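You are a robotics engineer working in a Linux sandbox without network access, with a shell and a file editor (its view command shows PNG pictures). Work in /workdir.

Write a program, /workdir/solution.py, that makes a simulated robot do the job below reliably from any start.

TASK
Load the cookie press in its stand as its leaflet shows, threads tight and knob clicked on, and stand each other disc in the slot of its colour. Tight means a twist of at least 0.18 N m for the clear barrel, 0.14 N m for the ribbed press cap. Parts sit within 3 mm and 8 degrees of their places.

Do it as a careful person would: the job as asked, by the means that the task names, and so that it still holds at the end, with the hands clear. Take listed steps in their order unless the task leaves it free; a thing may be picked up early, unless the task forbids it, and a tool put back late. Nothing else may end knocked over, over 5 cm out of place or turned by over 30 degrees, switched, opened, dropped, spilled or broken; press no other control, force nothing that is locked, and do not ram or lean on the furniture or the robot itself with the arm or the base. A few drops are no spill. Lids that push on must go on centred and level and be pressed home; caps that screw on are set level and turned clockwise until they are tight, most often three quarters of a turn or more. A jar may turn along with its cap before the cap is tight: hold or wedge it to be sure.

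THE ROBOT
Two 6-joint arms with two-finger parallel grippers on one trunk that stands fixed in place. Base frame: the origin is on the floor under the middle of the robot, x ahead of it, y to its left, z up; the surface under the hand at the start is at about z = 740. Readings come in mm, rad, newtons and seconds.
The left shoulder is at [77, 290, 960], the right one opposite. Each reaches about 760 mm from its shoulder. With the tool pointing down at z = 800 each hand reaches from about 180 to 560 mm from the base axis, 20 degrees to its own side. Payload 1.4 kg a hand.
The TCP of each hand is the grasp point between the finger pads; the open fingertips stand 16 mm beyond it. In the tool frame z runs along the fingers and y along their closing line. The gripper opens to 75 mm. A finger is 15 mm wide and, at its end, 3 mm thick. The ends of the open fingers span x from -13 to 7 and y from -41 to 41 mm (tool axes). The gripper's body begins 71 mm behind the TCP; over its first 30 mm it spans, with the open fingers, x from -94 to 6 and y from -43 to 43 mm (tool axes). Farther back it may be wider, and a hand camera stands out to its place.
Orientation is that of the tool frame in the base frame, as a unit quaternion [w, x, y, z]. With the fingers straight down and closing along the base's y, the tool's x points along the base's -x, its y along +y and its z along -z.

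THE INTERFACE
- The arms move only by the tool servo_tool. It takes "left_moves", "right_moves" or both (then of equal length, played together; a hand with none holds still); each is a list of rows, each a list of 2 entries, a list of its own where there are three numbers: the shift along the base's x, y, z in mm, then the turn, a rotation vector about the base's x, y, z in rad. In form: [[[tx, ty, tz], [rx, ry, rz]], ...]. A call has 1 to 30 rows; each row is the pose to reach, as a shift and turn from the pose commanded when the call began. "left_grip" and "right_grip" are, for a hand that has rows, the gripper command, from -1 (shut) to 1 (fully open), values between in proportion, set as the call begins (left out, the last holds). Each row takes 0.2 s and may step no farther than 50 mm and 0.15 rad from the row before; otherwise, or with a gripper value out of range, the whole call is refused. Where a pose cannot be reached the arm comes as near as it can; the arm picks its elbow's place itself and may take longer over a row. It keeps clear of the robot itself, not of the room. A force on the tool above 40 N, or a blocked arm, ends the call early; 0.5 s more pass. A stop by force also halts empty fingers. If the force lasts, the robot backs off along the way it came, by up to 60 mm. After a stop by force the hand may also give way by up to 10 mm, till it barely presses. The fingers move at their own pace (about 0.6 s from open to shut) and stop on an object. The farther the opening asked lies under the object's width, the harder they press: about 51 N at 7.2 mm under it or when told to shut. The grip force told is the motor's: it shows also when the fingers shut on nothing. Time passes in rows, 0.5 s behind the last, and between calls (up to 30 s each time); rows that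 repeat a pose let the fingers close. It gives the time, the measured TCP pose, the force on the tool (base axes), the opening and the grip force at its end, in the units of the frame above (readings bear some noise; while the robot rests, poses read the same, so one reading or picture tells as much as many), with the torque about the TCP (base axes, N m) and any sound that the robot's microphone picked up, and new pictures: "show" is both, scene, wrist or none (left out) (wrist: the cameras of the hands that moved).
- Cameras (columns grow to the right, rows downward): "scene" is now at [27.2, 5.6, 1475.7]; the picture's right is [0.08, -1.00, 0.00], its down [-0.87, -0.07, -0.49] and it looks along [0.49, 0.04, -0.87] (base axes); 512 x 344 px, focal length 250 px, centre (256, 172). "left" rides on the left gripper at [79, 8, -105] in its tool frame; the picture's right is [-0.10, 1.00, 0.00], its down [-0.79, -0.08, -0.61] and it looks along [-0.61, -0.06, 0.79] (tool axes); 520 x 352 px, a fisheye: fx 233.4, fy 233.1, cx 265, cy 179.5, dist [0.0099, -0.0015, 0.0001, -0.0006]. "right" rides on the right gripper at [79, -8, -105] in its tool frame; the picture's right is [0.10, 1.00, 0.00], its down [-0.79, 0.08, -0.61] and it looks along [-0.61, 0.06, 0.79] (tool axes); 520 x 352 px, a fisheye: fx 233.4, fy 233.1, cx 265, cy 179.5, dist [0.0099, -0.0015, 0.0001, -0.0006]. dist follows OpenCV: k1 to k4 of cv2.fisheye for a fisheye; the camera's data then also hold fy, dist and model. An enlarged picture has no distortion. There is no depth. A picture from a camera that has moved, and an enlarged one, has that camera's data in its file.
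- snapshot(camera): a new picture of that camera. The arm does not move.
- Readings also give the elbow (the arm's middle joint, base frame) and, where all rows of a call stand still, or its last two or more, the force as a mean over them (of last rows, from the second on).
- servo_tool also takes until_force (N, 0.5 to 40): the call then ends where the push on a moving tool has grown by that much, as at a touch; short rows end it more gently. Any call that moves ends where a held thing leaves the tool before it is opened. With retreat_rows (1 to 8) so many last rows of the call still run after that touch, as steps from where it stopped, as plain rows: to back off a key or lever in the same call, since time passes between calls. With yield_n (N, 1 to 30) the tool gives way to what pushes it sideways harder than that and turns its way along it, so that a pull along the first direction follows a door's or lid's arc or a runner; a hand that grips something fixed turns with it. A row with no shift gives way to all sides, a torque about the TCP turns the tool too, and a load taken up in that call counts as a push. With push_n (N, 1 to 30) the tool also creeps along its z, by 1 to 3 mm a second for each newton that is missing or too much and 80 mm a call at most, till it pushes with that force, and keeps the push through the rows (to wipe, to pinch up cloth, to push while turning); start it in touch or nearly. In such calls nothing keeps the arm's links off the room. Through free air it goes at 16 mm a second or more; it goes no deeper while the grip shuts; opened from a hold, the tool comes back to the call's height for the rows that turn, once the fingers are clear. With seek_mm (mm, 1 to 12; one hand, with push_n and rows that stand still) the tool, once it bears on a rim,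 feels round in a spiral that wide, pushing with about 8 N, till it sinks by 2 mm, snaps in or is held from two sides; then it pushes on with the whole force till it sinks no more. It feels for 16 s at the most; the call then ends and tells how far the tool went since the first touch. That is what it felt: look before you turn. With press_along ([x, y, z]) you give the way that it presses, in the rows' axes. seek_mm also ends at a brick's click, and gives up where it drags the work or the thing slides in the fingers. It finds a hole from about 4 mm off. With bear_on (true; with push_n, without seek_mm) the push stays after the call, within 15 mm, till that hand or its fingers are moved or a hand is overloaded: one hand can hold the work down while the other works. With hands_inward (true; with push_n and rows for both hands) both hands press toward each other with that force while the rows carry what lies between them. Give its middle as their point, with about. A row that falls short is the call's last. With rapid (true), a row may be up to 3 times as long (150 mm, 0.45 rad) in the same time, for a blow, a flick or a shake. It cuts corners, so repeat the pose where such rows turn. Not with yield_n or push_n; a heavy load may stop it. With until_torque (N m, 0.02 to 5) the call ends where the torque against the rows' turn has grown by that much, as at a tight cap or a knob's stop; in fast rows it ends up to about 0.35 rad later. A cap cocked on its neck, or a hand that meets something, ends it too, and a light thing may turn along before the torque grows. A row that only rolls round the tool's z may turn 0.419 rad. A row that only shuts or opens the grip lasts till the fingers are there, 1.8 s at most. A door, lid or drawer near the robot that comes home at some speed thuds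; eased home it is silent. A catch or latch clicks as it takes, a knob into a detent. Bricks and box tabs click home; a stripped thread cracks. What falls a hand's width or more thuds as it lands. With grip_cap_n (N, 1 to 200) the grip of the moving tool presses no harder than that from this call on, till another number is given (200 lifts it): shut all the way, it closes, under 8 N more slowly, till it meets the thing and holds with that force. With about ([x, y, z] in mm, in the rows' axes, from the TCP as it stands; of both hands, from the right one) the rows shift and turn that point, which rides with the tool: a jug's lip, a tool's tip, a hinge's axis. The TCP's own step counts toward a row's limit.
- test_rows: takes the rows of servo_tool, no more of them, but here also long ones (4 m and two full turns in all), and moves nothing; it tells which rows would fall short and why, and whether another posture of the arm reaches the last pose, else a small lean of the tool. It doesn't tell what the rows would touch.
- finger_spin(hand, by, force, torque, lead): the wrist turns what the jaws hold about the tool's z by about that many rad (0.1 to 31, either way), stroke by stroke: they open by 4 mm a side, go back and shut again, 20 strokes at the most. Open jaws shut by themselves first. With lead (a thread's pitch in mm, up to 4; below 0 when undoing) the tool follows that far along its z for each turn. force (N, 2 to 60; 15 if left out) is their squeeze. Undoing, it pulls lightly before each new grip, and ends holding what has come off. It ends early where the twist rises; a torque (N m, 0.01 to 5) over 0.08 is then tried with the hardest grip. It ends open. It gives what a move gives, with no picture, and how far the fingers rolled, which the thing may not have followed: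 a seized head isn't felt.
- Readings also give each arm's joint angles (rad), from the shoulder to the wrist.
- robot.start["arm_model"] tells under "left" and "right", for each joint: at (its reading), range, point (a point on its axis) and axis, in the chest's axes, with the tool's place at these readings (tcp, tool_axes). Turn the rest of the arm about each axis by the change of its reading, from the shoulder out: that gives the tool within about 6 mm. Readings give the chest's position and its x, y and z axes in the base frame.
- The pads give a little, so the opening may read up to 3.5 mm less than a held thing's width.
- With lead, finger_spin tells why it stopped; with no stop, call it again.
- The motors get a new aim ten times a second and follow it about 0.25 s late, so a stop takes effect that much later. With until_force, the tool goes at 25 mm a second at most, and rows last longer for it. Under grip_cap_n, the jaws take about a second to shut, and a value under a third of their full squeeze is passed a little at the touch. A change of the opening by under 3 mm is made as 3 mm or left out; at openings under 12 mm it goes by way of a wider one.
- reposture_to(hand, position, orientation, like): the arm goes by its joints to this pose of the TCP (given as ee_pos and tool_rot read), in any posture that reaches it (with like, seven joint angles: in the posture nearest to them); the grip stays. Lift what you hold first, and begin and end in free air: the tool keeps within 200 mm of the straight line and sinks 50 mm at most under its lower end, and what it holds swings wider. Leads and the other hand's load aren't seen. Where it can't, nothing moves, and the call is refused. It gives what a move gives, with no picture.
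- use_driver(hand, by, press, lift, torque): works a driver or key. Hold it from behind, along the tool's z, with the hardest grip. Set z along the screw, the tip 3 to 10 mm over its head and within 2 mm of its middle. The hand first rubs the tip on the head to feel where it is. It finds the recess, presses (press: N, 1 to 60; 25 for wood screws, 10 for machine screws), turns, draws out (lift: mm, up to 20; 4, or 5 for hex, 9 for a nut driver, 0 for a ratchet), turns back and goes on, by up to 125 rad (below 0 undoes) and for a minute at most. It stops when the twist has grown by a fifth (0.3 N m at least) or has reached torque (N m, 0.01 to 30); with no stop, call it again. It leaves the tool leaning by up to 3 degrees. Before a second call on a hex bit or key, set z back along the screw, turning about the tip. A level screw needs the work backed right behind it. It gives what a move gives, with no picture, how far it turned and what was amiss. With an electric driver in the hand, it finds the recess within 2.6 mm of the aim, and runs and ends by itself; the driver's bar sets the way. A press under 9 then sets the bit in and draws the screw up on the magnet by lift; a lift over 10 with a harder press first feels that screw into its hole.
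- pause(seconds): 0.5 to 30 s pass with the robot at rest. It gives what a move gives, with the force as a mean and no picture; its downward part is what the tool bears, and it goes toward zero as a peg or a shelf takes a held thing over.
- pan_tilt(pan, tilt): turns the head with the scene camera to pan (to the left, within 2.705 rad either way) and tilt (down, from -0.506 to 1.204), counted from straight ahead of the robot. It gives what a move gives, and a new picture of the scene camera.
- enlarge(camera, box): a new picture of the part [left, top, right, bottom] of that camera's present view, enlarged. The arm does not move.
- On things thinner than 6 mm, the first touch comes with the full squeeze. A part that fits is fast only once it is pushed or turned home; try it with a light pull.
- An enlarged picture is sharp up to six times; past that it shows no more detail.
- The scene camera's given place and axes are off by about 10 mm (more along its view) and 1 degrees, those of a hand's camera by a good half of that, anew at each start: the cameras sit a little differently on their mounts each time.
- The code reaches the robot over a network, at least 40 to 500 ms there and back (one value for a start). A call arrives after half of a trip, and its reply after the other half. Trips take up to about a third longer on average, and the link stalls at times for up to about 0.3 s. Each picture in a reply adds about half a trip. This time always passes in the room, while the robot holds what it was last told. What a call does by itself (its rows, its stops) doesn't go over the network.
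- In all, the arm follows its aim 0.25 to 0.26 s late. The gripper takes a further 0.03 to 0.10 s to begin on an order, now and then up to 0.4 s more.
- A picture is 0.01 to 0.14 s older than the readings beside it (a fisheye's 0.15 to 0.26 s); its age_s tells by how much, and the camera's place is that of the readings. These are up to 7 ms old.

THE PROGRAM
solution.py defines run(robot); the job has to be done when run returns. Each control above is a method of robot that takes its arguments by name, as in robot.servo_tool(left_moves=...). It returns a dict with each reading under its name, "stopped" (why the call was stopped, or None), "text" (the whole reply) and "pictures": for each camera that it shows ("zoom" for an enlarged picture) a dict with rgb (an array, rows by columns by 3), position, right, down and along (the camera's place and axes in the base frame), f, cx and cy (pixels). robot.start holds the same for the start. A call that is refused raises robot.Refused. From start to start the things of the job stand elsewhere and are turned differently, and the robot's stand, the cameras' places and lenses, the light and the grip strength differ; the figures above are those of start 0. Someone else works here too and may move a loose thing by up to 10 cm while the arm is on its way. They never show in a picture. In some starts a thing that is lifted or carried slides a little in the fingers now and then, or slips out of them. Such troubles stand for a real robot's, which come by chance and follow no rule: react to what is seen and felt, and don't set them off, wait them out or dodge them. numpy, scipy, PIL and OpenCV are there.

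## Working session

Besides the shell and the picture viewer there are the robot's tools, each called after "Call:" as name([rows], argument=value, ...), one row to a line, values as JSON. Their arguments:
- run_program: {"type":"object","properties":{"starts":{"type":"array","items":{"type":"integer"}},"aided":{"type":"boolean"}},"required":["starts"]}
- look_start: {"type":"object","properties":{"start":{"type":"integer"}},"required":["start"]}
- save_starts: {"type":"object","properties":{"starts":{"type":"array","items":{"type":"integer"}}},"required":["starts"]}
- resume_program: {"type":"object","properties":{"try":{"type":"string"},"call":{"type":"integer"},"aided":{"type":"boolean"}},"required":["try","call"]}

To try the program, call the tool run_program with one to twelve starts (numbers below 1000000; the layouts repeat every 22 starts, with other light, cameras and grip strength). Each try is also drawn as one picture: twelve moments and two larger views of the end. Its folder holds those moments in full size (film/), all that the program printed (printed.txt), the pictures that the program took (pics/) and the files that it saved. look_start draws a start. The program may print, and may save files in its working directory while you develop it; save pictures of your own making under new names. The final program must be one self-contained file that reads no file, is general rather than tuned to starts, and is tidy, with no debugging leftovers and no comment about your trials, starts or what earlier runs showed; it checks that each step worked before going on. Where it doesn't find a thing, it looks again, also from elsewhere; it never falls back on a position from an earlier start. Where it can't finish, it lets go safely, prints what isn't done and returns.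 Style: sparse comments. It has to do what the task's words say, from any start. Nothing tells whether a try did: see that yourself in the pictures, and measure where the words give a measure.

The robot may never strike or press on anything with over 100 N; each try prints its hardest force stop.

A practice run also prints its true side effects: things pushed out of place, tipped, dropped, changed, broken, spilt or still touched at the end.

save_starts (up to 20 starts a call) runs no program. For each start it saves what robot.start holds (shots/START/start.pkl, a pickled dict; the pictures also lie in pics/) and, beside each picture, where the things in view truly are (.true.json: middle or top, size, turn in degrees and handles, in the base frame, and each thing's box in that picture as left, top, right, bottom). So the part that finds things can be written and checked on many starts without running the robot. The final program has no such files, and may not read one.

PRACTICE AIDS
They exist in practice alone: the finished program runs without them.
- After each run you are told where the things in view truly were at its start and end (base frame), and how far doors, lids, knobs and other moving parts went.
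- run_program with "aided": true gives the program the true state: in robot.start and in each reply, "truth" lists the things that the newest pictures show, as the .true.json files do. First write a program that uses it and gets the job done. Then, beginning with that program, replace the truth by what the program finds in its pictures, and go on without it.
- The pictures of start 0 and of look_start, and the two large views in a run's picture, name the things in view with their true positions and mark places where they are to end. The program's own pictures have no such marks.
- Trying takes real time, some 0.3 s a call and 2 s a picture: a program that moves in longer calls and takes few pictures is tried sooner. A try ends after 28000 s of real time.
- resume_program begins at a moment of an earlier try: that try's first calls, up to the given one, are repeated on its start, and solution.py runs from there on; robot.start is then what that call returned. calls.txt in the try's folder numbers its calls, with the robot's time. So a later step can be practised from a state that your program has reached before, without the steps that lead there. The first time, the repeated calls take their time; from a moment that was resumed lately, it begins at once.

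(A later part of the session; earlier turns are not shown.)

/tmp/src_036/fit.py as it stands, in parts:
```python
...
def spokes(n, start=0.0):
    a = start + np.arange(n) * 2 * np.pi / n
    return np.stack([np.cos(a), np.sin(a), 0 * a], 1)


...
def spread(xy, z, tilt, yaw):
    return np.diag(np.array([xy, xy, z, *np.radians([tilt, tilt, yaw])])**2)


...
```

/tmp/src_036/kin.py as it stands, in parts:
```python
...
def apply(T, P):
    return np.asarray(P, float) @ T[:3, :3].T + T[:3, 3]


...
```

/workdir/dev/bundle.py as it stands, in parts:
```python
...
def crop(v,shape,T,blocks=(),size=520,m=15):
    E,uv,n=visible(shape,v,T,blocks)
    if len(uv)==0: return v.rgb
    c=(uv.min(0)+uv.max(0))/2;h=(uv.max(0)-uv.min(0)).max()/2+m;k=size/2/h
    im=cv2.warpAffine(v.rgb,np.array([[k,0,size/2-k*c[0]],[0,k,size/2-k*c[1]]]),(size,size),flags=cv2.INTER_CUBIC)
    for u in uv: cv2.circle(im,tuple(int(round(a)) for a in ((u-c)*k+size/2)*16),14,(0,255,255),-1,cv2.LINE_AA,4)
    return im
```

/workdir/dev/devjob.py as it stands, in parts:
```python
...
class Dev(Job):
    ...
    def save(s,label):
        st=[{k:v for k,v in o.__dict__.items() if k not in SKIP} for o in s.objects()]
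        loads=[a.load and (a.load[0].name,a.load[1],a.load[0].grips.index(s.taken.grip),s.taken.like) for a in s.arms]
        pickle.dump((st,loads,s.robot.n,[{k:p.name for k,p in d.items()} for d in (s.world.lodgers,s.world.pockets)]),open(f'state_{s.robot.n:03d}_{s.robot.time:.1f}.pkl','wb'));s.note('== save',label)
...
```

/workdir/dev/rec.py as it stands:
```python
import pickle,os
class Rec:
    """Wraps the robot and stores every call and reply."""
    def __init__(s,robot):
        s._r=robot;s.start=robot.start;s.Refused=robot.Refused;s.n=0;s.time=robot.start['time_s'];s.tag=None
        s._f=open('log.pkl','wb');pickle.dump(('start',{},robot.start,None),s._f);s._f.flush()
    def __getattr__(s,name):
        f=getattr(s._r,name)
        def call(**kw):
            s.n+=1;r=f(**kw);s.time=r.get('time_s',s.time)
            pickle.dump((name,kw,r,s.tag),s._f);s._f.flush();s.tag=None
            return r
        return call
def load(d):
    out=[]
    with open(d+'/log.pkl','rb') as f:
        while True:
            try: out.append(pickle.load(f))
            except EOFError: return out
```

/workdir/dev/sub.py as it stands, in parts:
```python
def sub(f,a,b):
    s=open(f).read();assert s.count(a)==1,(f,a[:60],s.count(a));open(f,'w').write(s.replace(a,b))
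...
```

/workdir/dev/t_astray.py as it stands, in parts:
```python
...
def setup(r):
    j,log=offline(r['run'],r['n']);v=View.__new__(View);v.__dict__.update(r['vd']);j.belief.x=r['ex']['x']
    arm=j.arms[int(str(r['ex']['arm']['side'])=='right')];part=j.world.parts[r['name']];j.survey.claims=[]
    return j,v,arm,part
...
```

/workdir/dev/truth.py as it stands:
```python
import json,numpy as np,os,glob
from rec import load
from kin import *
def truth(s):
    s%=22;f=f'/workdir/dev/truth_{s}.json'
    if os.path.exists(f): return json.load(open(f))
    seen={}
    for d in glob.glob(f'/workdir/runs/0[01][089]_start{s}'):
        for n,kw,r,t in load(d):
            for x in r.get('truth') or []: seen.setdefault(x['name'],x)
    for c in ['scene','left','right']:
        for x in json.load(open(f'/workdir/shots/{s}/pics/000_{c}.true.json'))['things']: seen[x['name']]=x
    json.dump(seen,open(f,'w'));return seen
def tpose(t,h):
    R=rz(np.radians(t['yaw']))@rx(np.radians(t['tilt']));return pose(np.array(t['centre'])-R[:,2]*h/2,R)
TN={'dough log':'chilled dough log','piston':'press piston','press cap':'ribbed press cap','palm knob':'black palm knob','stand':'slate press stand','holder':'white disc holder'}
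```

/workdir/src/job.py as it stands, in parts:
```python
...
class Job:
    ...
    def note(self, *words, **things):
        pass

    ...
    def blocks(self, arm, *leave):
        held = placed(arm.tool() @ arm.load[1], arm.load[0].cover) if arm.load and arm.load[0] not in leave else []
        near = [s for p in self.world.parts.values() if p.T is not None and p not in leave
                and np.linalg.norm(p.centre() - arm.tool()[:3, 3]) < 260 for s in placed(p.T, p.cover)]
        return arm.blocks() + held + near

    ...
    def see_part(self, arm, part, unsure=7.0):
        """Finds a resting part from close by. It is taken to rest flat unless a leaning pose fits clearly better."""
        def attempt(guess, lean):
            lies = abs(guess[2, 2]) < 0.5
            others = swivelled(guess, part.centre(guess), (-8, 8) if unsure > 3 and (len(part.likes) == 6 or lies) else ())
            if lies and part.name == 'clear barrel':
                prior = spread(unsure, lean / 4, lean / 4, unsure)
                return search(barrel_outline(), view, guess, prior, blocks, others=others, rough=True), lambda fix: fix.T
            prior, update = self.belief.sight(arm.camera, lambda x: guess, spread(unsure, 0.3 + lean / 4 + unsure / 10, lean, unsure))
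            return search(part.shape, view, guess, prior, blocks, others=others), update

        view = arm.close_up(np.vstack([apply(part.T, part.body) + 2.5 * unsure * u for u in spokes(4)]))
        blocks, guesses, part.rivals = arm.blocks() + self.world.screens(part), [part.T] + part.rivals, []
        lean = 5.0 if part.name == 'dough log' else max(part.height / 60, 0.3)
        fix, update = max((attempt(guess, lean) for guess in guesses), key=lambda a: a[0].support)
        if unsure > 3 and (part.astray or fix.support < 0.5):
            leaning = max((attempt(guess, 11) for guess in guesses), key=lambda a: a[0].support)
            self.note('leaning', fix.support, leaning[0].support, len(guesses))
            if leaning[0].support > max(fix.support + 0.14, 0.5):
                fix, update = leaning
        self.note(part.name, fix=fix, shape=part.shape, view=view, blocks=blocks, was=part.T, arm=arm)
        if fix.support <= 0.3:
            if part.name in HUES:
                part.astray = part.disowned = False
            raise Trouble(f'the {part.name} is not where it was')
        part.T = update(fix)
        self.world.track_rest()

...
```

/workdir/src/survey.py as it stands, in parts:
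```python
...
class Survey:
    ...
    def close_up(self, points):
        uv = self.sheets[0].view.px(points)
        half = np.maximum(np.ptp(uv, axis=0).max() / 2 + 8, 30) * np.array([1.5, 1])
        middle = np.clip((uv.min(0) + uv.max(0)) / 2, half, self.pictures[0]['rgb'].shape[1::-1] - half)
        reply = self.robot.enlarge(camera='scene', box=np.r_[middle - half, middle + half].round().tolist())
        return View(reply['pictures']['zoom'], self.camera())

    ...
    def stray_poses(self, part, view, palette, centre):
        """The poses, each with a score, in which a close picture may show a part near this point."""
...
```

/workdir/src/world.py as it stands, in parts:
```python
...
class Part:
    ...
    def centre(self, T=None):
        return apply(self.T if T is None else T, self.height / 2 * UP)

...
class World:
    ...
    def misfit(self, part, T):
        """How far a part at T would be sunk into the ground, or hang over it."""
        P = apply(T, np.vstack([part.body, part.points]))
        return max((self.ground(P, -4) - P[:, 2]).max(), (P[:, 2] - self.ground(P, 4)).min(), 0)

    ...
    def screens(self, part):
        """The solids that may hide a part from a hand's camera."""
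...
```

```bash
cd /workdir; cat dev/devjob.py dev/sol_slip.py dev/t_astray.py; cat dev/t_seek2.py
```

```text
import sys;sys.path[:0]=['/workdir/src','/workdir/dev']
from job import *
from rec import Rec
from bundle import crop
import pickle,glob,os,time,traceback
from PIL import Image
def fmt(w):
    if isinstance(w,np.ndarray) and w.shape==(6,): return '[%.1f %.1f %.1f|%.1f %.1f %.1f]'%(*w[:3],*np.degrees(w[3:]))
    if isinstance(w,np.ndarray): return str(w.round(1).tolist())
    if isinstance(w,(float,np.floating)): return '%.2f'%w
    return str(w)[:330]
SKIP={'either_way','results','claims','rests','lag','radius','height','robot','belief','world','survey','arms','parts','shape','grips','points','body','planes','cover','likes','stand_shape','holder_shape','sheets','load','reply','lens','log','k','force','stand_points','lodgers','pockets','taken','flip'}
class Dev(Job):
    def __init__(s,robot):
        super().__init__(robot);s.log=open('notes.txt','w');s.k=0;os.makedirs('fits',exist_ok=True)
    def note(s,*w,fix=None,shape=None,view=None,blocks=(),was=None,prior=None,arm=None):
        t=f'{s.robot.n:3d} {s.robot.time:5.0f} '+' '.join(map(fmt,w))
        if fix is not None:
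            t+=f' sup {fix.support:.2f}/{fix.count} '+fmt(between(was,fix.T));s.k+=1
            Image.fromarray(crop(view,shape,fix.T,blocks)).save(f'fits/{s.robot.n:03d}_{s.k}_{w[0].replace(" ","_")}.jpg',quality=88)
            with open('fits.pkl','ab') as f: pickle.dump((s.robot.n,w[0],{k:v for k,v in view.__dict__.items() if k!='blurred'},fix.T,was,blocks,dict(prior=prior,cov=fix.cov,support=fix.support,x=s.belief.x.copy(),arm=arm and {k:np.copy(getattr(arm,k)) for k in('side','q','way','bend','mount','width','command')})),f)
        print(t,file=s.log,flush=True)
    def objects(s): return [s,s.belief,s.world,s.survey,*s.arms,*s.world.parts.values()]
    def save(s,label):
        st=[{k:v for k,v in o.__dict__.items() if k not in SKIP} for o in s.objects()]
        loads=[a.load and (a.load[0].name,a.load[1],a.load[0].grips.index(s.taken.grip),s.taken.like) for a in s.arms]
        pickle.dump((st,loads,s.robot.n,[{k:p.name for k,p in d.items()} for d in (s.world.lodgers,s.world.pockets)]),open(f'state_{s.robot.n:03d}_{s.robot.time:.1f}.pkl','wb'));s.note('== save',label)
    def restore(s,f):
        data,loads,n,lodgers=pickle.load(open(f,'rb'))
        for o,d in zip(s.objects(),data): o.__dict__.update({k:v for k,v in d.items() if k not in SKIP})
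        if getattr(s.survey,'rest',None) is not None and s.world.rest is None: s.world.rest=s.survey.rest
        for a,l in zip(s.arms,loads):
            a.load=l and (s.world.parts[l[0]],l[1])
            if l: s.taken=Option(0,a,a.load[0].grips[l[2]],l[3])
        s.world.lodgers,s.world.pockets=({k:s.world.parts[p] for k,p in d.items()} for d in lodgers)
        s.robot.n=n;s.note('restored',f)
def make(robot,cls=None,state=None):
    """A job for a fresh start, or for a resumed one."""
    r=Rec(robot);t=robot.start['time_s']
    if t==0: return (cls or Dev)(r),False
    st=os.getcwd().split('start')[-1]
    fs=[f for f in glob.glob(f'/workdir/runs/*_start{st}/state_*.pkl') if -.1<t-float(f[:-4].split('_')[-1])<25]
    now=robot.start
    fs=[f for f in sorted(fs,key=lambda f:(float(f[:-4].split('_')[-1]),f)) if np.abs(pickle.load(open(f,'rb'))[0][4]['read'][:3,3]-now['left_ee_pos']).max()<3]
    first=[d for d in sorted(glob.glob(f'/workdir/runs/*_start{st}/log.pkl')) if os.path.getsize(d)>1e5 and pickle.load(open(d,'rb'))[2]['time_s']==0][-1]
    r.start=pickle.load(open(first,'rb'))[2]
    j=(cls or Dev)(r);j.restore(state or fs[-1])
    for a in j.arms: a.take(now)
    return j,True
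def offline(run,n=None):
    """The job as saved in a run, at the last save up to call n."""
    from rec import load
    d=glob.glob('/workdir/runs/'+run)[-1];log=load(d)
    class R: start=log[0][2];n=0;time=0
    cwd=os.getcwd();os.makedirs('/tmp/off',exist_ok=True);os.chdir('/tmp/off');j=Dev(R)
    j.restore([f for f in sorted(glob.glob(d+'/state_*')) if n is None or int(f.split('_')[-2])<=n][-1]);os.chdir(cwd)
    return j,log
import sys;sys.path[:0]=['/workdir/src','/workdir/dev']
from devjob import *
SETS=[['nozzle ring','piston','star disc'],['tree disc','dough log','palm knob'],['clear barrel','press cap','shell disc'],['piston','palm knob','heart disc'],['dough log','fish disc','shell disc']]
class Slip(Dev):
    def travel(s,arm,goal,opening=None):
        if arm.load and arm.load[0].name in s.drops and goal.ndim==2:
            name=arm.load[0].name;s.drops.remove(name);f=min(s.rng.uniform(0,1.15),1)
            for o in s.arms:
                if o is not arm: s.park(o)
            arm.aim();stops=route(arm,arm.joints(goal)[0],arm.width,s.world.obstacles(arm.load[0]),arm.load)
            fine=[q for a,b in zip([arm.q]+stops,stops) for q in np.linspace(a,b,int(np.abs(b-a).max()/0.03)+2)[1:]]
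            k=int(f*(len(fine)-1));arm.parked=False;arm.swing(fine[k%6:k+1:6],hold=1)
            arm.follow(fine[k:k+6:2],grip=min(arm.width+14,75),hold=2,free=False);arm.grip(0);s.note('INJECT drop',name,f,arm.tool()[:3,3])
            raise Trouble('injected')
        super().travel(arm,goal,opening)
def run(robot):
    j,resumed=make(robot,Slip);n=int(os.getcwd().split('start')[-1])
    if not resumed: j.rng=np.random.default_rng(n);j.drops=list(SETS[n%5])
    try:
        if not resumed: j.start()
        j.work()
        j.note('DONE')
    except Exception as e:
        j.note('CRASH',repr(e));print(traceback.format_exc()[-600:] if not isinstance(e,Trouble) else e);j.give_up()
from devjob import *
from multiprocessing import Pool
R=pickle.load(open('/tmp/astray.pkl','rb'))
def setup(r):
    j,log=offline(r['run'],r['n']);v=View.__new__(View);v.__dict__.update(r['vd']);j.belief.x=r['ex']['x']
    arm=j.arms[int(str(r['ex']['arm']['side'])=='right')];part=j.world.parts[r['name']];j.survey.claims=[]
    return j,v,arm,part
def colour(sheet,part,T):
    tone,pieces,_=LOOKS[part.name]
    if part.name=='piston': tone,pieces='grey',pieces+[cylinder(6,7,67)]
    share=sheet.palette.share(sheet.tones,tone);body=paint(sheet.view,T,pieces);k=sheet.scale(T[:3,3])
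    band=grown(body,max(4*k,2))-grown(body,1)
    return (share*body).sum()/body.sum(),(share*band).sum()/band.sum()
def work(r):
    j,v,arm,part=setup(r);t0=time.time()
    c=part.centre(r['was']);near=lambda p,m:np.linalg.norm(p-c)<60+m
    leans=sorted({*part.rests,*range(20,91 if part.either_way else 170,20),10})
    found=j.survey.stray_spots(part,v,arm.palette,leans,20,near);H=[];t1=time.time()-t0;sheet=Sheet(v.reduced(min(3*(v.T[2,3]-740)/v.f,1)),arm.palette)
    lean=lambda T:np.degrees(np.arccos(T[2,2].clip(-1,1)))
    for L in leans:
        for sc,T,_ in sorted([f for f in found if abs(lean(f[1])-L)<.5],key=lambda f:-f[0])[:3]:
            for free in ((0,1) if L in part.rests else (1,)):
                fix=refine(part.shape,[v],T,spread(5,4,10,10) if free else spread(5,1.5,1.5,8),r['blocks'],(6,4,2.5,1.5,1,.6))
                H.append(dict(L=L,free=free,spot=sc,sup=fix.support,cnt=fix.count,lean=lean(fix.T),z=part.centre(fix.T)[2]-740,mis=j.world.misfit(part,fix.T),col=colour(sheet,part,fix.T),T=fix.T))
    return H,time.time()-t0,t1
if __name__=='__main__':
    out=Pool(2).map(work,R,1);pickle.dump(out,open('/tmp/astray_h.pkl','wb'));print(np.percentile([o[1] for o in out],[50,90,100]))
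"""Replays the head survey that followed a drop: run, call."""
import sys;sys.path[:0]=['/workdir/src','/workdir/dev']
from devjob import *
from truth import TN
for arg in sys.argv[1:]:
    run,n=arg.split(':');n=int(n)
    j,log=offline(run,n)
    i=max(i for i,l in enumerate(log[:n+1]) if l[0]=='pan_tilt')
    j.survey.pictures=[log[i][2]['pictures']['scene']]+[log[i+a][2]['pictures']['zoom'] for a in (1,2)]
    tr={x['name']:x for x in log[i][2]['truth']};Z=[]
    for k,kw,r,t in log[i+3:]:
        if k!='enlarge' or kw['camera']!='scene': break
        Z.append(r['pictures']['zoom'])
    S=j.survey;W=j.world
    def close_up(points):
        c=points.mean(0);vs=[View(z,S.camera()) for z in Z]
        vs=[v for v in vs if (v.px(c)>40).all() and (v.px(c)<[472,304]).all()]
        return vs[0] if vs else S.sheets[1 if c[1]>0 else 2].view
    S.close_up=close_up
    W.pockets={k:p for k,p in W.pockets.items() if not p.astray}
    t=time.time();S.read();print(arg,'%.0fs'%(time.time()-t))
    for p in W.parts.values():
        x=tr.get(TN.get(p.name,p.name))
        if x and p.astray and hasattr(p,'results'):
            rs=sorted([r for r in p.results if r[1] is not None],key=lambda r:-r[0])[:3]
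            e=None if p.T is None else p.centre()-x['centre']
            print('  ',p.name[:6],'z%d t%d'%(x['centre'][2],x['tilt']),None if e is None else e.round().astype(int),' '.join('%.2f:t%d,z%d'%(r[0],np.degrees(np.arccos(r[1][2,2].clip(-1,1))),p.centre(r[1])[2]) for r in rs),flush=True)
            if p.T is not None:
                t=time.time();m=plan_move(W,j.arms,p)
                print('     plan','%.0fs'%(time.time()-t),m.take and (m.take.arm.side,m.take.grip.kind,m.take.grip.tilt,round(m.take.cost,1),round(m.leave.cost,1),round(m.cost,1),m.spot is not None))
                if os.environ.get('V'):
                    pts=W.obstacles(p);sh=lambda T:[(a.side[0],g.kind,g.tilt,round(float(o.cost),1)) for (a,g),o in T.items()]
                    print('at',p.centre().round(),'stand',W.belief.stand()[:2,3].round(),'rest',W.rest[:2,3].round(),{k:q.name for k,q in W.lodgers.items()})
                    print('here',sh(take_options(W,j.arms,p,pts)));print('there',sh(seat_options(W,j.arms,p)))
                    for st,kind in stops_for(W,j.arms,p,pts,True): print(kind.get('slot'),None if 'spot' not in kind else kind['spot'][:3,3].round(),sh(st))
```

```bash
cd /workdir; . dev/env; cat src/plan.py; for b in 028 030 032 034 036; do ls -d runs/${b}_* 2>/dev/null | wc -l; grep -H TROUBLE runs/${b}_*/notes.txt 2>/dev/null | cut -c6-130 | head -40; done
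```

```text
from survey import *

# for each part of the press: the height of its seat above the deck, and how far above that it first meets a rim
STACK = {'nozzle ring': (0.0, 8.0), 'tree disc': (6.5, 14.5), 'clear barrel': (9.5, 11.5), 'dough log': (9.5, 95.0),
         'piston': (59.5, 45.0), 'press cap': (93.5, 33.0), 'palm knob': (126.5, 11.0)}
# parts that are let go above their seat, as the fingers can't follow them in
SHORT = {'tree disc': 14.6, 'dough log': 58.5}
TWIST = {'clear barrel': 0.18, 'press cap': 0.14}
FASTENED = (*TWIST, 'palm knob')
PITCH = 3.0
TIPS = box((-6, 5), (-20, 20), (15.6,))


def seat_of(world, part, slot=None):
    """A part's place in the stand's frame, and how far above it the part first meets a rim."""
    if part.name in HUES:
        return standing(SLOTS[world.slots[part.name] if slot is None else slot], 32), 14.0
    height, entry = STACK[part.name]
    return pose(SOCKET + height * UP), entry


def rise_over(part, T, tool):
    """How far to lift the tool so that its fingertips are well above the part at T."""
    return apply(T, part.body)[:, 2].max() + 26 - apply(tool, (0, 0, 15.6))[2]


class Option:
    def __init__(self, cost, arm, grip, like):
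        self.cost, self.arm, self.grip, self.like = cost, arm, grip, like


def options_at(arms, part, T, points, grips, rise=None, drawback=lambda arm, tool: 0):
    """For each arm and grip, the best way to have the part in hand at T."""
    table = {}
    for arm in arms:
        for grip in grips:
            best = Option(np.inf, arm, grip, None)
            for like in part.likes:
                tool = T @ like @ grip.G
                cost = pose_cost(arm, tool, opening_for(grip), points, rise or rise_over(part, T, tool), best.cost)
                if cost < best.cost:
                    cost += drawback(arm, tool)
                if cost < best.cost:
                    best = Option(cost, arm, grip, like)
            if best.like is not None:
                best.cost += grip.cost
                table[arm, grip] = best
    return table


def take_options(world, arms, part, points):
    def drawback(arm, tool):
        if apply(tool, TIPS)[:, 2].min() < apply(part.T, part.body)[:, 2].min() - 2 and not world.on_rest(part):
            return np.inf
        return 4 * unseen(arm, lifted(tool, rise_over(part, part.T, tool)), part, screens)**2 if world.loose(part) else 0

    screens = world.screens(part)
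    return options_at(arms, part, part.T, points, part.grips, drawback=drawback)


def stroke_range(arm, part, grip, T, points):
    """The turns in degrees, either way from the part's pose T, that the hand can make with it."""
    ends = []
    for way in (1, -1):
        angle = 0
        while abs(angle) < 100 and pose_cost(arm, swivelled(T, T[:3, 3], [angle + 10 * way])[0] @ grip.G,
                                             opening_for(grip), points, 0) < 4.5:
            angle += 10 * way
        ends.append(angle)
    return ends


def seat_options(world, arms, part, slot=None):
    seat, entry = seat_of(world, part, slot)
    short = SHORT.get(part.name, 0)
    T, points = pose((short + 11) * UP) @ world.belief.stand() @ seat, world.obstacles(part)
    table = options_at(arms, part, T, points, [g for g in part.grips if g.kind == 'above' or part.name not in FASTENED], entry - short + 8)
    for o in table.values():
        if part.name in TWIST:
            o.cost += (70 / max(np.ptp(stroke_range(o.arm, part, o.grip, T @ o.like, points)), 10))**2
        if part.name in FASTENED:
            o.cost += (o.grip.tilt / 40)**4
    return table


def free_spots(world, arms, part, radius):
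    """A few open places on the table: one for both arms, and one nearer to each."""
    points = world.obstacles(part)
    grid = np.array([p for p in lattice((260, -420, TABLE), (600, 420, TABLE), 20)
                     if cv2.pointPolygonTest(world.table, tuple(p[:2]), True) > 55])
    room = cKDTree(points[:, :2]).query(grid[:, :2])[0] - radius
    crowding = (np.maximum(55 - room, 0) / 18)**2 + 1e3 * (room < 14)
    far = [((np.linalg.norm((grid - SH[a.side])[:, :2], axis=1) - 400) / 90)**2 for a in arms]
    spots = []
    for cost in (np.maximum(*far), np.maximum(*far), *far):
        cost = cost + crowding + sum(1e3 * (np.linalg.norm(grid - s, axis=1) < 70) for s in spots)
        if cost.min() < 1e3:
            spots.append(grid[cost.argmin()])
    return spots


class Move:
    """One carry: to the part's seat, or to a stop on the way, which is a pose on the table or a slot of the stand."""

    def __init__(self, here, there, extra=0.0, spot=None, slot=None):
        costs = {k: here[k].cost + there[k].cost for k in here if k in there}
        best = min(costs, key=costs.get, default=None)
        self.cost, self.take, self.leave = costs.get(best, np.inf) + extra, here.get(best), there.get(best)
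        self.spot, self.slot = spot, slot


def cheapest(moves):
    return min(moves, key=lambda m: m.cost, default=Move({}, {}))


def other_slots(world, part):
    """The free slots in which a disc may wait: not its own, nor the one that is needed to clear its own."""
    k = world.slots[part.name]
    while world.lodgers.get(k, part) is not part:
        k = world.slots[world.lodgers[k].name]
    return [j for j in range(4) if j not in world.lodgers and j != k]


def stops_for(world, arms, part, points, any_way):
    """Places to leave a part at on its way, each with its options there and what stopping there costs."""
    stops, rests = [], [pose()]
    if part.name in HUES:
        owners = {world.slots[name]: world.parts[name] for name in HUES}
        stops = [(seat_options(world, arms, part, k), dict(slot=k, extra=3.5 + 3 * (owners[k].seat is not None)))
                 for k in other_slots(world, part)]
        rests = rests if any_way and part.astray else []
    elif any_way and (part.astray or part.name == 'clear barrel'):
        rests += [part.resting(lean, yaw) for lean in part.rests if 80 < lean < 110 for yaw in range(0, 360, 30)]
        rests += [part.flip] if 180 in part.rests or part.name == 'clear barrel' else []
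    places = [free_spots(world, arms, part, part.radius + extra) for extra in (0, 30)]
    spots = [pose(p) @ rest for rest in rests for p in places[int(abs(rest[2, 2]) < 0.5)]]
    if part.name in HUES and (part.astray or not stops) and world.rest is not None and not any(map(world.on_rest, world.parts.values())):
        spots.append(lifted(world.rest, 18))
    return stops + [(options_at(arms, part, T, points, part.grips), dict(spot=T, extra=3.5)) for T in spots]


def plan_move(world, arms, part, here=None, aside=False):
    """The next carry of a part. Aside, it is to a stop in any case; a doubtful barrel is laid where it can be seen."""
    points = world.obstacles(part)
    here = here or take_options(world, arms, part, points)
    if part.doubtful():
        lying = cheapest(Move(here, stop, **kind) for stop, kind in stops_for(world, arms, part, points, True)
                         if abs(kind['spot'][2, 2]) < 0.5)
        if lying.cost < 30:
            return lying
    there = seat_options(world, arms, part)
    best = cheapest([] if aside else [Move(here, there)])
    for any_way, bearable in ((False, 5), (True, 1e3)):
        if best.cost > bearable:
            stops = stops_for(world, arms, part, points, any_way)
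            onward = [Move(stop, there).cost + kind['extra'] for stop, kind in stops]
            hops = np.array([[Move(stop, other).cost + kind['extra'] for other, _ in stops] for stop, kind in stops])
            for _ in stops[:3]:
                onward = np.minimum(onward, (hops + onward).min(1))
            best = cheapest([best] + [Move(here, stop, **dict(kind, extra=c)) for (stop, kind), c in zip(stops, onward)])
    return best


def hindrance(world, arms, part):
    """How much the finished press will stand in the way of taking this spare disc."""
    press = [world.parts[name] for name in STACK]
    tower = [apply(world.belief.stand() @ seat_of(world, p)[0], p.points) for p in press]
    points = world.obstacles(part, *press)
    free, later = (min((o.cost for o in options_at(arms, part, part.T, P, part.grips[:1]).values()), default=99)
                   for P in (points, np.vstack([points] + tower)))
    return later - free


def in_the_way(world, arms, part):
    """The loose parts that had better go before the hand goes for this one."""
    def cost(gone):
        options = options_at(arms, part, part.T, world.obstacles(part, *gone), part.grips).values()
        return min((o.cost for o in options), default=99) + 2.5 * len(gone)

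    distance = {p: np.linalg.norm(p.centre() - part.centre()) for p in world.parts.values()
                if p is not part and p.T is not None and p.seat is None}
    gone = [p for p in sorted(distance, key=distance.get) if distance[p] < 280] if cost([]) > 5 else []
    for p in gone[::-1]:
        gone = min([q for q in gone if q is not p], gone, key=cost)
    return min([], gone, key=cost)
2
1
1
12
034_start76/notes.txt:105   158 TROUBLE the clear barrel is not where it was
034_start77/notes.txt:300   540 TROUBLE the palm knob is not where it was
034_start78/notes.txt: 82   135 TROUBLE the clear barrel is not where it was
034_start78/notes.txt:171   354 TROUBLE the thread of the clear barrel does not take
034_start78/notes.txt:176   363 TROUBLE no way to take the clear barrel to its place
034_start78/notes.txt:179   380 TROUBLE no way to take the clear barrel to its place
034_start78/notes.txt:182   396 TROUBLE no way to take the clear barrel to its place
034_start78/notes.txt:185   412 TROUBLE no way to take the clear barrel to its place
12
036_start82/notes.txt: 73   123 TROUBLE the clear barrel is not where it was
036_start83/notes.txt:236   436 TROUBLE the thread of the clear barrel does not take
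036_start83/notes.txt:345   727 TROUBLE the thread of the clear barrel does not take
036_start87/notes.txt:332   599 TROUBLE the fish disc is not where it was
036_start87/notes.txt:350   644 TROUBLE the fish disc is not where it was
036_start87/notes.txt:361   666 TROUBLE the fish disc is not where it was
036_start87/notes.txt:372   686 TROUBLE the fish disc is not where it was
036_start87/notes.txt:390   729 TROUBLE the fish disc is not where it was
036_start87/notes.txt:401   752 TROUBLE the fish disc is not where it was
036_start88/notes.txt: 31    58 TROUBLE the stand is not where it was
036_start88/notes.txt:224   341 TROUBLE no way to take the shell disc to its place
036_start88/notes.txt:229   350 TROUBLE no way to take the shell disc to its place
036_start91/notes.txt: 21    48 TROUBLE the nozzle ring is not where it was
036_start91/notes.txt:388   712 TROUBLE no way to take the fish disc to its place
```

```bash
cd /workdir; cat dev/t_astray_set.py; cat src/fit.py | sed -n 1,230p
```

```text
from devjob import *
from rec import load
from multiprocessing import Pool
TN={'nozzle ring':'nozzle ring','tree disc':'tree disc','clear barrel':'clear barrel','dough log':'chilled dough log','piston':'press piston','press cap':'ribbed press cap','palm knob':'black palm knob',**{h:h for h in HUES}}
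def work(d):
    try:
        notes=open(d+'/notes.txt').read().split('\n');f=open(d+'/fits.pkl','rb');log=load(d)
    except Exception: return []
    if log[0][2]['time_s']>0 or not any('INJECT' in l or 'TROUBLE' in l for l in notes): return []
    first=min(int(l.split()[0]) for l in notes if 'INJECT' in l or 'TROUBLE' in l)
    rows=[];last={}
    while True:
        try: n,name,vd,T,was,blocks,*ex=pickle.load(f)
        except EOFError: break
        if name not in TN or n<first or not ex or not ex[0].get('arm'): continue
        if not any(l.split()[:1]==[str(n)] and ('leaning' in l) for l in notes) and not any('INJECT drop '+name in l and int(l.split()[0])<n for l in notes): continue
        t=[x for x in log[n][2].get('truth') or [] if x['name']==TN[name]]
        if not t or np.linalg.norm(np.array(t[0]['centre'])-was[:3,3])>70: continue
        key=(name,tuple(t[0]['centre']),tuple((vd['T'][:3,3]/25).round()))
        if key in last or sum(k[:2]==key[:2] for k in last)>=2: continue
        last[key]=1
        rows.append(dict(run=d.split('/')[-1],n=n,name=name,vd=vd,T=T,was=was,blocks=blocks,ex=ex[0],truth=t[0]))
    return rows
if __name__=='__main__':
    R=sum(Pool(6).map(work,sorted(glob.glob('/workdir/runs/0[23]*'))),[])
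    pickle.dump(R,open('/tmp/astray.pkl','wb'));P=make_parts()
    print(len(R),R[0]['truth'])
    for name in TN:
        print(name,' '.join('%d/%d:%d/%d'%(r['truth']['tilt'],r['truth']['centre'][2]-740,np.degrees(np.arccos(r['T'][2,2].clip(-1,1))),P[name].centre(r['T'])[2]-740) for r in R if r['name']==name))
from cam import *
from scipy.spatial import ConvexHull, cKDTree

# colour directions in which the inner side of an edge stands out
BRIGHT = np.array([1, 1, 1]) / 1.7
DARK = -BRIGHT
RED = np.array([1, -2, 1]) / 2.0
GREEN = -RED
WARM = np.array([1, 0, -1]) / 1.2
COOL = -WARM
ANY = np.zeros(3)


def edge(P, along, out, colour, weight=1.0):
    """Rows of: point, tangent, outward direction, colour direction, weight."""
    P = np.atleast_2d(P)
    return np.hstack([P] + [np.broadcast_to(np.asarray(a, float), (len(P), k))
                            for a, k in ((along, 3), (out, 3), (colour, 3), (weight, 1))])


def line(a, b, out, colour, n=8, weight=1.0):
    a, b = np.asarray(a, float), np.asarray(b, float)
    t = np.linspace(0.08, 0.92, n)[:, None]
    return edge(a + t * (b - a), (b - a) / np.linalg.norm(b - a), out, colour, weight)


def outline(corners, colour, n=8, weight=1.0):
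    c = np.asarray(corners, float)
    return np.vstack([line(a, b, np.cross(b - a, UP) / np.linalg.norm(b - a), colour, n, weight)
                      for a, b in zip(c, np.roll(c, -1, 0))])


def spokes(n, start=0.0):
    a = start + np.arange(n) * 2 * np.pi / n
    return np.stack([np.cos(a), np.sin(a), 0 * a], 1)


def circle(r, z, colour, n=48, at=(0, 0), weight=1.0):
    u = spokes(n)
    return edge(r * u + [*at, z], np.cross(UP, u), u, colour, weight)


def hexagon(flats, z, at=(0, 0)):
    return spokes(6, np.pi / 6) * flats / np.sqrt(3) + [*at, z]


def flanks(r, z0, z1, eye, colour, n=10, weight=1.0):
    """The two outlines of an upright cylinder as seen from eye."""
    d = max(np.hypot(*eye[:2]), r * 1.001)
    rows = []
    for s in (-1, 1):
        u = spokes(1, np.arctan2(eye[1], eye[0]) + s * np.arccos(r / d))[0]
        rows.append(line(r * u + z0 * UP, r * u + z1 * UP, u, colour, n, weight))
    return np.vstack(rows)


def moved(T, E):
    R = T[:3, :3]
    return np.hstack([apply(T, E[:, :3]), E[:, 3:6] @ R.T, E[:, 6:9] @ R.T, E[:, 9:]])


def solid(points):
    return np.unique(ConvexHull(points).equations.round(5), axis=0)


def prism(corners, z0, z1):
    return solid(np.array([[c[0], c[1], z] for c in corners for z in (z0, z1)]))


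def drum(r, z0, z1):
    return prism(spokes(20) * r, z0, z1)


def placed(T, solids):
    return [s @ inv(T) for s in solids]


def hidden(P, eye, solids):
    out = np.zeros(len(P), bool)
    for s in solids:
        a = s[:, :3] @ eye + s[:, 3]
        b = (P - eye) @ s[:, :3].T
        t = -a / np.where(np.abs(b) < 1e-9, 1e-9, b)
        enter = np.where(b < 0, t, 0).max(1)
        leave = np.where(b >= 0, t, 1).min(1)
        out |= np.maximum(enter, 0) < np.minimum(leave, 1)
    return out


def in_picture(view, T, E, blocks):
    """The edges of a part at T that the view can see, with their pixels and pixel normals."""
    eye = view.T[:3, 3]
    C = inv(view.T) @ T
    Pc = apply(C, E[:, :3])
    uv = view.lens(Pc)
    ok = (uv > 3).all(1) & (uv < [view.w - 4, view.h - 4]).all(1) & (Pc[:, 2] > 0.5 * np.linalg.norm(Pc, axis=1))
    ok[ok] = ~hidden(apply(T, E[ok, :3]), eye, blocks)
    E, Pc, uv = E[ok], Pc[ok], uv[ok]
    d = view.lens(Pc + 0.2 * E[:, 3:6] @ C[:3, :3].T) - uv
    n = np.stack([d[:, 1], -d[:, 0]], 1) / (np.linalg.norm(d, axis=1, keepdims=True) + 1e-9)
    n *= np.sign(((view.lens(Pc + 0.2 * E[:, 6:9] @ C[:3, :3].T) - uv) * n).sum(1, keepdims=True) + 1e-12)
    return E, uv, n


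def smooth(view, sigma, evened=False):
    """The blurred picture; evened, an edge in the shade counts nearly as much as in the light."""
    key = round(sigma, 1), evened
    store = view.__dict__.setdefault('blurred', {})
    if key not in store:
        image = cv2.GaussianBlur(view.rgb.astype(np.float32), (0, 0), key[0])
        store[key] = 22 * np.sqrt(image + 6) if evened else image
    return store[key]


def sample(image, uv):
    flat = uv.reshape(-1, 2).astype(np.float32)
    pad = -len(flat) % 256
    grid = np.vstack([flat, np.zeros((pad, 2), np.float32)]).reshape(-1, 256, 2)
    got = cv2.remap(image, grid, None, cv2.INTER_LINEAR, borderMode=cv2.BORDER_REPLICATE)
    return got.reshape(len(flat) + pad, -1)[:len(flat)].reshape(*uv.shape[:-1], -1)


def contrast(step, colour):
    """How well a colour step, inside less outside, suits each edge."""
    free = ~colour.any(-1)
    return np.where(free, np.linalg.norm(step, axis=-1) * 0.7, (step * colour).sum(-1))


def match(view, E, uv, n, reach):
    """Offset in pixels along each normal to the likeliest edge, and that edge's strength."""
    half = 3 if view.f > 600 else 2
    s = np.arange(-2 * np.ceil(reach) - half - 1, 2 * np.ceil(reach) + half + 2) / 2
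    profile = sample(smooth(view, 0.3 * half if reach < 6 else 1.2, True), uv[:, None] + s[:, None] * n[:, None])
    g = contrast(profile[:, :-2 * half] - profile[:, 2 * half:], E[:, None, 9:12])
    s = s[half:-half]
    peak = (g[:, 1:-1] >= g[:, :-2]) & (g[:, 1:-1] > g[:, 2:])
    merit = np.where(peak, np.sqrt(np.maximum(g[:, 1:-1], 0)) * np.exp(-(s[1:-1] / reach)**2), 0)
    k = merit.argmax(1) + 1
    a, b, c = (g[np.arange(len(g)), k + j] for j in (-1, 0, 1))
    shift = np.clip(0.5 * (a - c) / np.minimum(a - 2 * b + c, -1e-6), -1, 1)
    return s[k] + 0.5 * shift, np.where(merit.max(1) > 0, b, 0)


def nudge(T, x):
    """T shifted by x[:3] and turned by x[3:] about its own origin, both in the outer frame."""
    return pose(T[:3, 3] + x[:3], rot(x[3:]) @ T[:3, :3])


def between(A, B):
    return np.r_[B[:3, 3] - A[:3, 3], rotvec(B[:3, :3] @ A[:3, :3].T)]


def spread(xy, z, tilt, yaw):
    return np.diag(np.array([xy, xy, z, *np.radians([tilt, tilt, yaw])])**2)


class Fix:
    def __init__(self, T, cov, support, count, rms):
        self.T, self.cov, self.support, self.count, self.rms = T, cov, support, count, rms


def visible(shape, view, T, blocks):
    eye = apply(inv(T), view.T[:3, 3])
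    E = shape.edges(eye)
    E = E[E[:, 12] > 0]
    return in_picture(view, T, E[~hidden(E[:, :3], eye, shape.solids)], blocks)


def refine(shape, views, T, prior, blocks=(), reaches=(4, 2.5, 1.5, 1.0, 0.6, 0.6), guess=None, plain=False):
    """Fits a part's edges to pictures. reaches are search widths in mm; prior is the covariance about guess."""
    guess = T if guess is None else guess
    info0 = np.linalg.inv(prior)
    fix = Fix(T, prior, 0.0, 0, 9.0)
    for reach in reaches:
        J, r, w, scale = [], [], [], []
        for v in views:
            E, uv, n = visible(shape, v, T, blocks)
            if len(E) < 4:
                continue
            P = apply(T, E[:, :3])
            per_mm = v.f / np.median(np.linalg.norm(P - v.T[:3, 3], axis=1))
            width = max(reach * per_mm, 1.6)
            if reach < 0.7 or plain:
                E[:, 9:12] = ANY
            off, strength = match(v, E, uv, n, width)
            G = np.stack([((v.px(P + 0.1 * a) - uv) * n).sum(1) * 10 for a in np.eye(3)], 1)
            J.append(np.hstack([G, np.cross(P - T[:3, 3], G)]))
            r.append(off)
            w.append(E[:, 12] * np.clip((strength - 3) / 12, 0, 1))
            scale.append(np.full(len(E), width * 0.3))
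        if not J:
            return fix
        J, r, w, scale = map(np.concatenate, (J, r, w, scale))
        x = np.zeros(6)
        for _ in range(6):
            e = (r - J @ x) / scale
            k = w / (1 + e * e)**2 / scale**2 * 0.25
            info = J.T @ (J * k[:, None]) + info0
            x = np.linalg.solve(info, J.T @ (k * r) + info0 @ between(T, guess))
        T = nudge(T, x)
        good = (np.abs(e) < 1.5) & (w > 0.2)
        fix = Fix(T, np.linalg.inv(info), good.mean(), int(good.sum()),
                  float(np.sqrt(np.mean((e * scale)[good]**2))) if good.any() else 9.0)
    return fix


def slide(shape, view, T, radius, blocks=(), keep=3, plain=False):
    """Poses, shifted across the line of sight by up to radius mm, at which the part's edges suit the picture best."""
    E, uv, n = visible(shape, view, T, blocks)
    if len(E) < 8:
        return []
    pick = np.linspace(0, len(E) - 1, min(len(E), 160)).astype(int)
    E, n = E[pick], n[pick]
    P = apply(T, E[:, :3])
    sight = P.mean(0) - view.T[:3, 3]
    depth = np.linalg.norm(sight)
    a = np.cross(sight, view.T[:3, 1])
    a /= np.linalg.norm(a)
    b = np.cross(sight / depth, a)
    step = max(radius / 14, 1.2 * depth / view.f)
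    grid = np.arange(-np.ceil(radius / step), np.ceil(radius / step) + 1) * step
    shifts = grid[:, None, None] * a + grid[None, :, None] * b
    uv = view.px(P + shifts[:, :, None])
    width = step * view.f / depth
    image = smooth(view, 0.6 * width, True)
    g = contrast(sample(image, uv - width * n) - sample(image, uv + width * n), E[:, 9:12] * (not plain))
    score = (np.tanh(g / 30) @ E[:, 12] / E[:, 12].sum()).astype(np.float32)
    tops = np.argwhere(score >= cv2.dilate(score, np.ones((5, 5))))
    tops = sorted(tops, key=lambda i: -score[tuple(i)])[:keep]
    return [(float(score[tuple(i)]), pose(shifts[tuple(i)]) @ T) for i in tops]
```

```bash
cd /workdir; . dev/env; cp -r src /tmp/src_037b; python3 - <<'E'
from sub import sub
sub('src/job.py','''        view = arm.close_up(np.vstack([apply(part.T, part.body) + 2.5 * unsure * u for u in spokes(4)]))
        blocks, guesses, part.rivals = arm.blocks() + self.world.screens(part), [part.T] + part.rivals, []
        lean = 5.0 if part.name == 'dough log' else max(part.height / 60, 0.3)
        fix, update = max((attempt(guess, lean) for guess in guesses), key=lambda a: a[0].support)
        if unsure > 3 and (part.astray or fix.support < 0.5):
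            leaning = max((attempt(guess, 11) for guess in guesses), key=lambda a: a[0].support)
            self.note('leaning', fix.support, leaning[0].support, len(guesses))
            if leaning[0].support > max(fix.support + 0.14, 0.5):
                fix, update = leaning
''','''        def merit(found):
            return found[0].support - 0.08 * part.astray * max(self.world.misfit(part, found[0].T) - 4, 0)

        view = arm.close_up(np.vstack([apply(part.T, part.body) + 2.5 * unsure * u for u in spokes(4)]))
        blocks, guesses, part.rivals = arm.blocks() + self.world.screens(part), [part.T] + part.rivals, []
        if part.astray and unsure > 5:
            guesses += [T for score, T in self.survey.stray_poses(part, view, arm.palette, part.centre()) if score > 0.8]
        lean = 5.0 if part.name == 'dough log' else max(part.height / 60, 0.3)
        fix, update = flat = max((attempt(guess, lean) for guess in guesses), key=merit)
        if unsure > 3 and (part.astray or fix.support < 0.5):
            leaning = max((attempt(guess, 11) for guess in guesses), key=merit)
            self.note('leaning', merit(flat), merit(leaning), len(guesses))
            if merit(leaning) > max(merit(flat) + 0.14, 0.5):
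                fix, update = leaning
''')
E
cat > dev/t_astray3.py <<'E'
from t_astray import *
def work(r):
    out=[]
    for mode in (0,1):
        j,v,arm,part=setup(r);part.T=r['was'];part.astray=True;part.rivals=[];part.seat=None
        for k in('q','way','bend','mount','width','command'): setattr(arm,k,r['ex']['arm'][k] if r['ex']['arm'][k].ndim else float(r['ex']['arm'][k]))
        arm.close_up=lambda P:v;arm.blocks=lambda:list(r['blocks']);j.world.screens=lambda p:[];arm.camera=lambda x=None,T=v.T.copy():T
        got={};j.note=lambda *w,fix=None,**k:got.update(fix=fix) if fix else None
        orig=j.belief.sight
        j.belief.sight=lambda cam,obj,cov:(cov+spread(2,1.5,1,1),lambda fix:fix.T)
        if not mode: j.survey.stray_poses=lambda *a:[];j.world.misfit=lambda *a:0
        t=time.time()
        try: j.see_part(arm,part)
        except Trouble: pass
        T=got['fix'].T;out.append((np.degrees(np.arccos(T[2,2].clip(-1,1))),part.centre(T)[2],got['fix'].support,time.time()-t))
    return out
if __name__=='__main__':
    out=Pool(2).map(work,R,1);ok=[0,0]
    for r,o in zip(R,out):
        t=r['truth'];g=[]
        for i,(lean,z,s,_) in enumerate(o):
            d=abs(lean-t['tilt'])
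            if r['name'] in('dough log','clear barrel') or 'disc' in r['name']: d=min(d,abs(180-lean-t['tilt']))
            g.append(d<9 and abs(z-t['centre'][2])<6);ok[i]+=g[-1]
        if not all(g): print(r['run'],r['n'],r['name'],'true %d/%d'%(t['tilt'],t['centre'][2]),*['%s %d/%d %.2f'%('ok ' if a else 'BAD',*x[:3]) for a,x in zip(g,o)])
    print(ok,len(R),np.percentile([o[1][3] for o in out],[50,90,100]))
E
OMP_NUM_THREADS=1 timeout 570 python3 dev/t_astray3.py
```

```text
027_start67 99 clear barrel true 72/777 BAD 89/764 0.65 ok  99/774 0.74
027_start67 103 clear barrel true 72/777 BAD 89/764 0.67 ok  101/774 0.84
027_start68 304 palm knob true 180/776 BAD 0/774 0.42 ok  179/776 0.63
027_start68 401 heart disc true 90/786 BAD 88/761 0.69 ok  90/785 0.83
027_start72 373 shell disc true 180/741 ok  0/741 0.26 BAD 26/770 0.88
027_start73 403 heart disc true 154/752 BAD 93/785 0.69 ok  24/748 0.56
036_start82 73 clear barrel true 90/764 ok  90/763 0.13 BAD 98/772 0.75
036_start83 250 clear barrel true 104/797 BAD 89/786 0.62 BAD 89/786 0.62
036_start83 255 clear barrel true 104/797 BAD 89/786 0.54 BAD 86/791 0.74
037_start69 469 shell disc true 0/759 BAD 0/741 0.21 ok  0/757 0.78
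037_start75 420 piston true 81/766 BAD 136/773 0.14 BAD 99/754 0.31
037_start75 431 piston true 81/766 BAD 101/751 0.26 BAD 101/751 0.26
037_start93 267 palm knob true 180/754 BAD 0/746 0.95 ok  178/754 0.66
037_start93 269 palm knob true 180/754 BAD 0/746 0.83 ok  179/755 0.65
037_start93 319 palm knob true 61/757 BAD 90/758 0.21 ok  61/758 0.75
037_start94 73 tree disc true 0/759 BAD 2/767 0.65 ok  0/760 0.36
037_start95 58 nozzle ring true 180/750 BAD 177/757 0.64 BAD 177/757 0.64
037_start95 78 nozzle ring true 90/769 BAD 90/762 0.77 ok  90/772 0.47
037_start95 175 clear barrel true 90/764 ok  89/764 0.68 BAD 102/770 0.90
037_start95 213 clear barrel true 0/787 ok  0/785 0.47 BAD 159/788 0.54
037_start96 67 tree disc true 11/768 BAD 120/783 0.22 ok  13/767 0.60
037_start97 123 clear barrel true 0/787 ok  1/785 0.38 BAD 139/792 0.42
[np.int64(112), np.int64(119)] 129 [  1.39   5.45  13.63]
```

```bash
cd /workdir; . dev/env; python3 - <<'E'
from sub import sub
sub('src/job.py','''        if part.astray and unsure > 5:
            guesses +=''','''        if part.astray and unsure > 5 and part.name != 'clear barrel':
            guesses +=''')
E
cat > dev/t_one.py <<'E'
from t_astray import *
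from bundle import crop
ims=[]
for arg in sys.argv[1:]:
    run,n=arg.split(':');r=[r for r in R if r['run']==run and r['n']==int(n)][0]
    j,v,arm,part=setup(r);res=j.survey.stray_poses(part,v,arm.palette,part.centre(r['was']))
    print(arg,[(round(float(s),2),int(np.degrees(np.arccos(T[2,2].clip(-1,1)))),part.centre(T).round().tolist()) for s,T in res],r['truth']['centre'])
    T=max(res,key=lambda a:a[0])[1] if res else r['was']
    Image.fromarray(v.rgb).save('/tmp/o%d.png'%len(ims));ims.append(1)
    Image.fromarray(crop(v,part.shape,T,r['blocks'])).save('/tmp/o%d.png'%len(ims));ims.append(1)
E
python3 dev/t_one.py 027_start72:373 037_start75:420 037_start95:58; python3 dev/mont.py 2 0.9 /tmp/o[0-5].png
```

```text
027_start72:373 [(0.58, 90, [489.0, -226.0, 764.0]), (0.58, 0, [477.0, -228.0, 764.0]), (0.69, 0, [526.0, -224.0, 742.0]), (0.93, 26, [476.0, -234.0, 771.0])] [522.0, -211.0, 741.0]
037_start75:420 [(0.73, 103, [441.0, -53.0, 775.0]), (0.7, 0, [449.0, -106.0, 779.0]), (0.85, 103, [432.0, -81.0, 753.0]), (0.86, 100, [432.0, -81.0, 755.0])] [431.0, -81.0, 766.0]
037_start95:58 [(0.64, 90, [290.0, 139.0, 773.0]), (1.14, 0, [287.0, 232.0, 750.0]), (1.16, 180, [287.0, 232.0, 750.0]), (0.92, 19, [294.0, 201.0, 764.0])] [289.0, 206.0, 750.0]
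```

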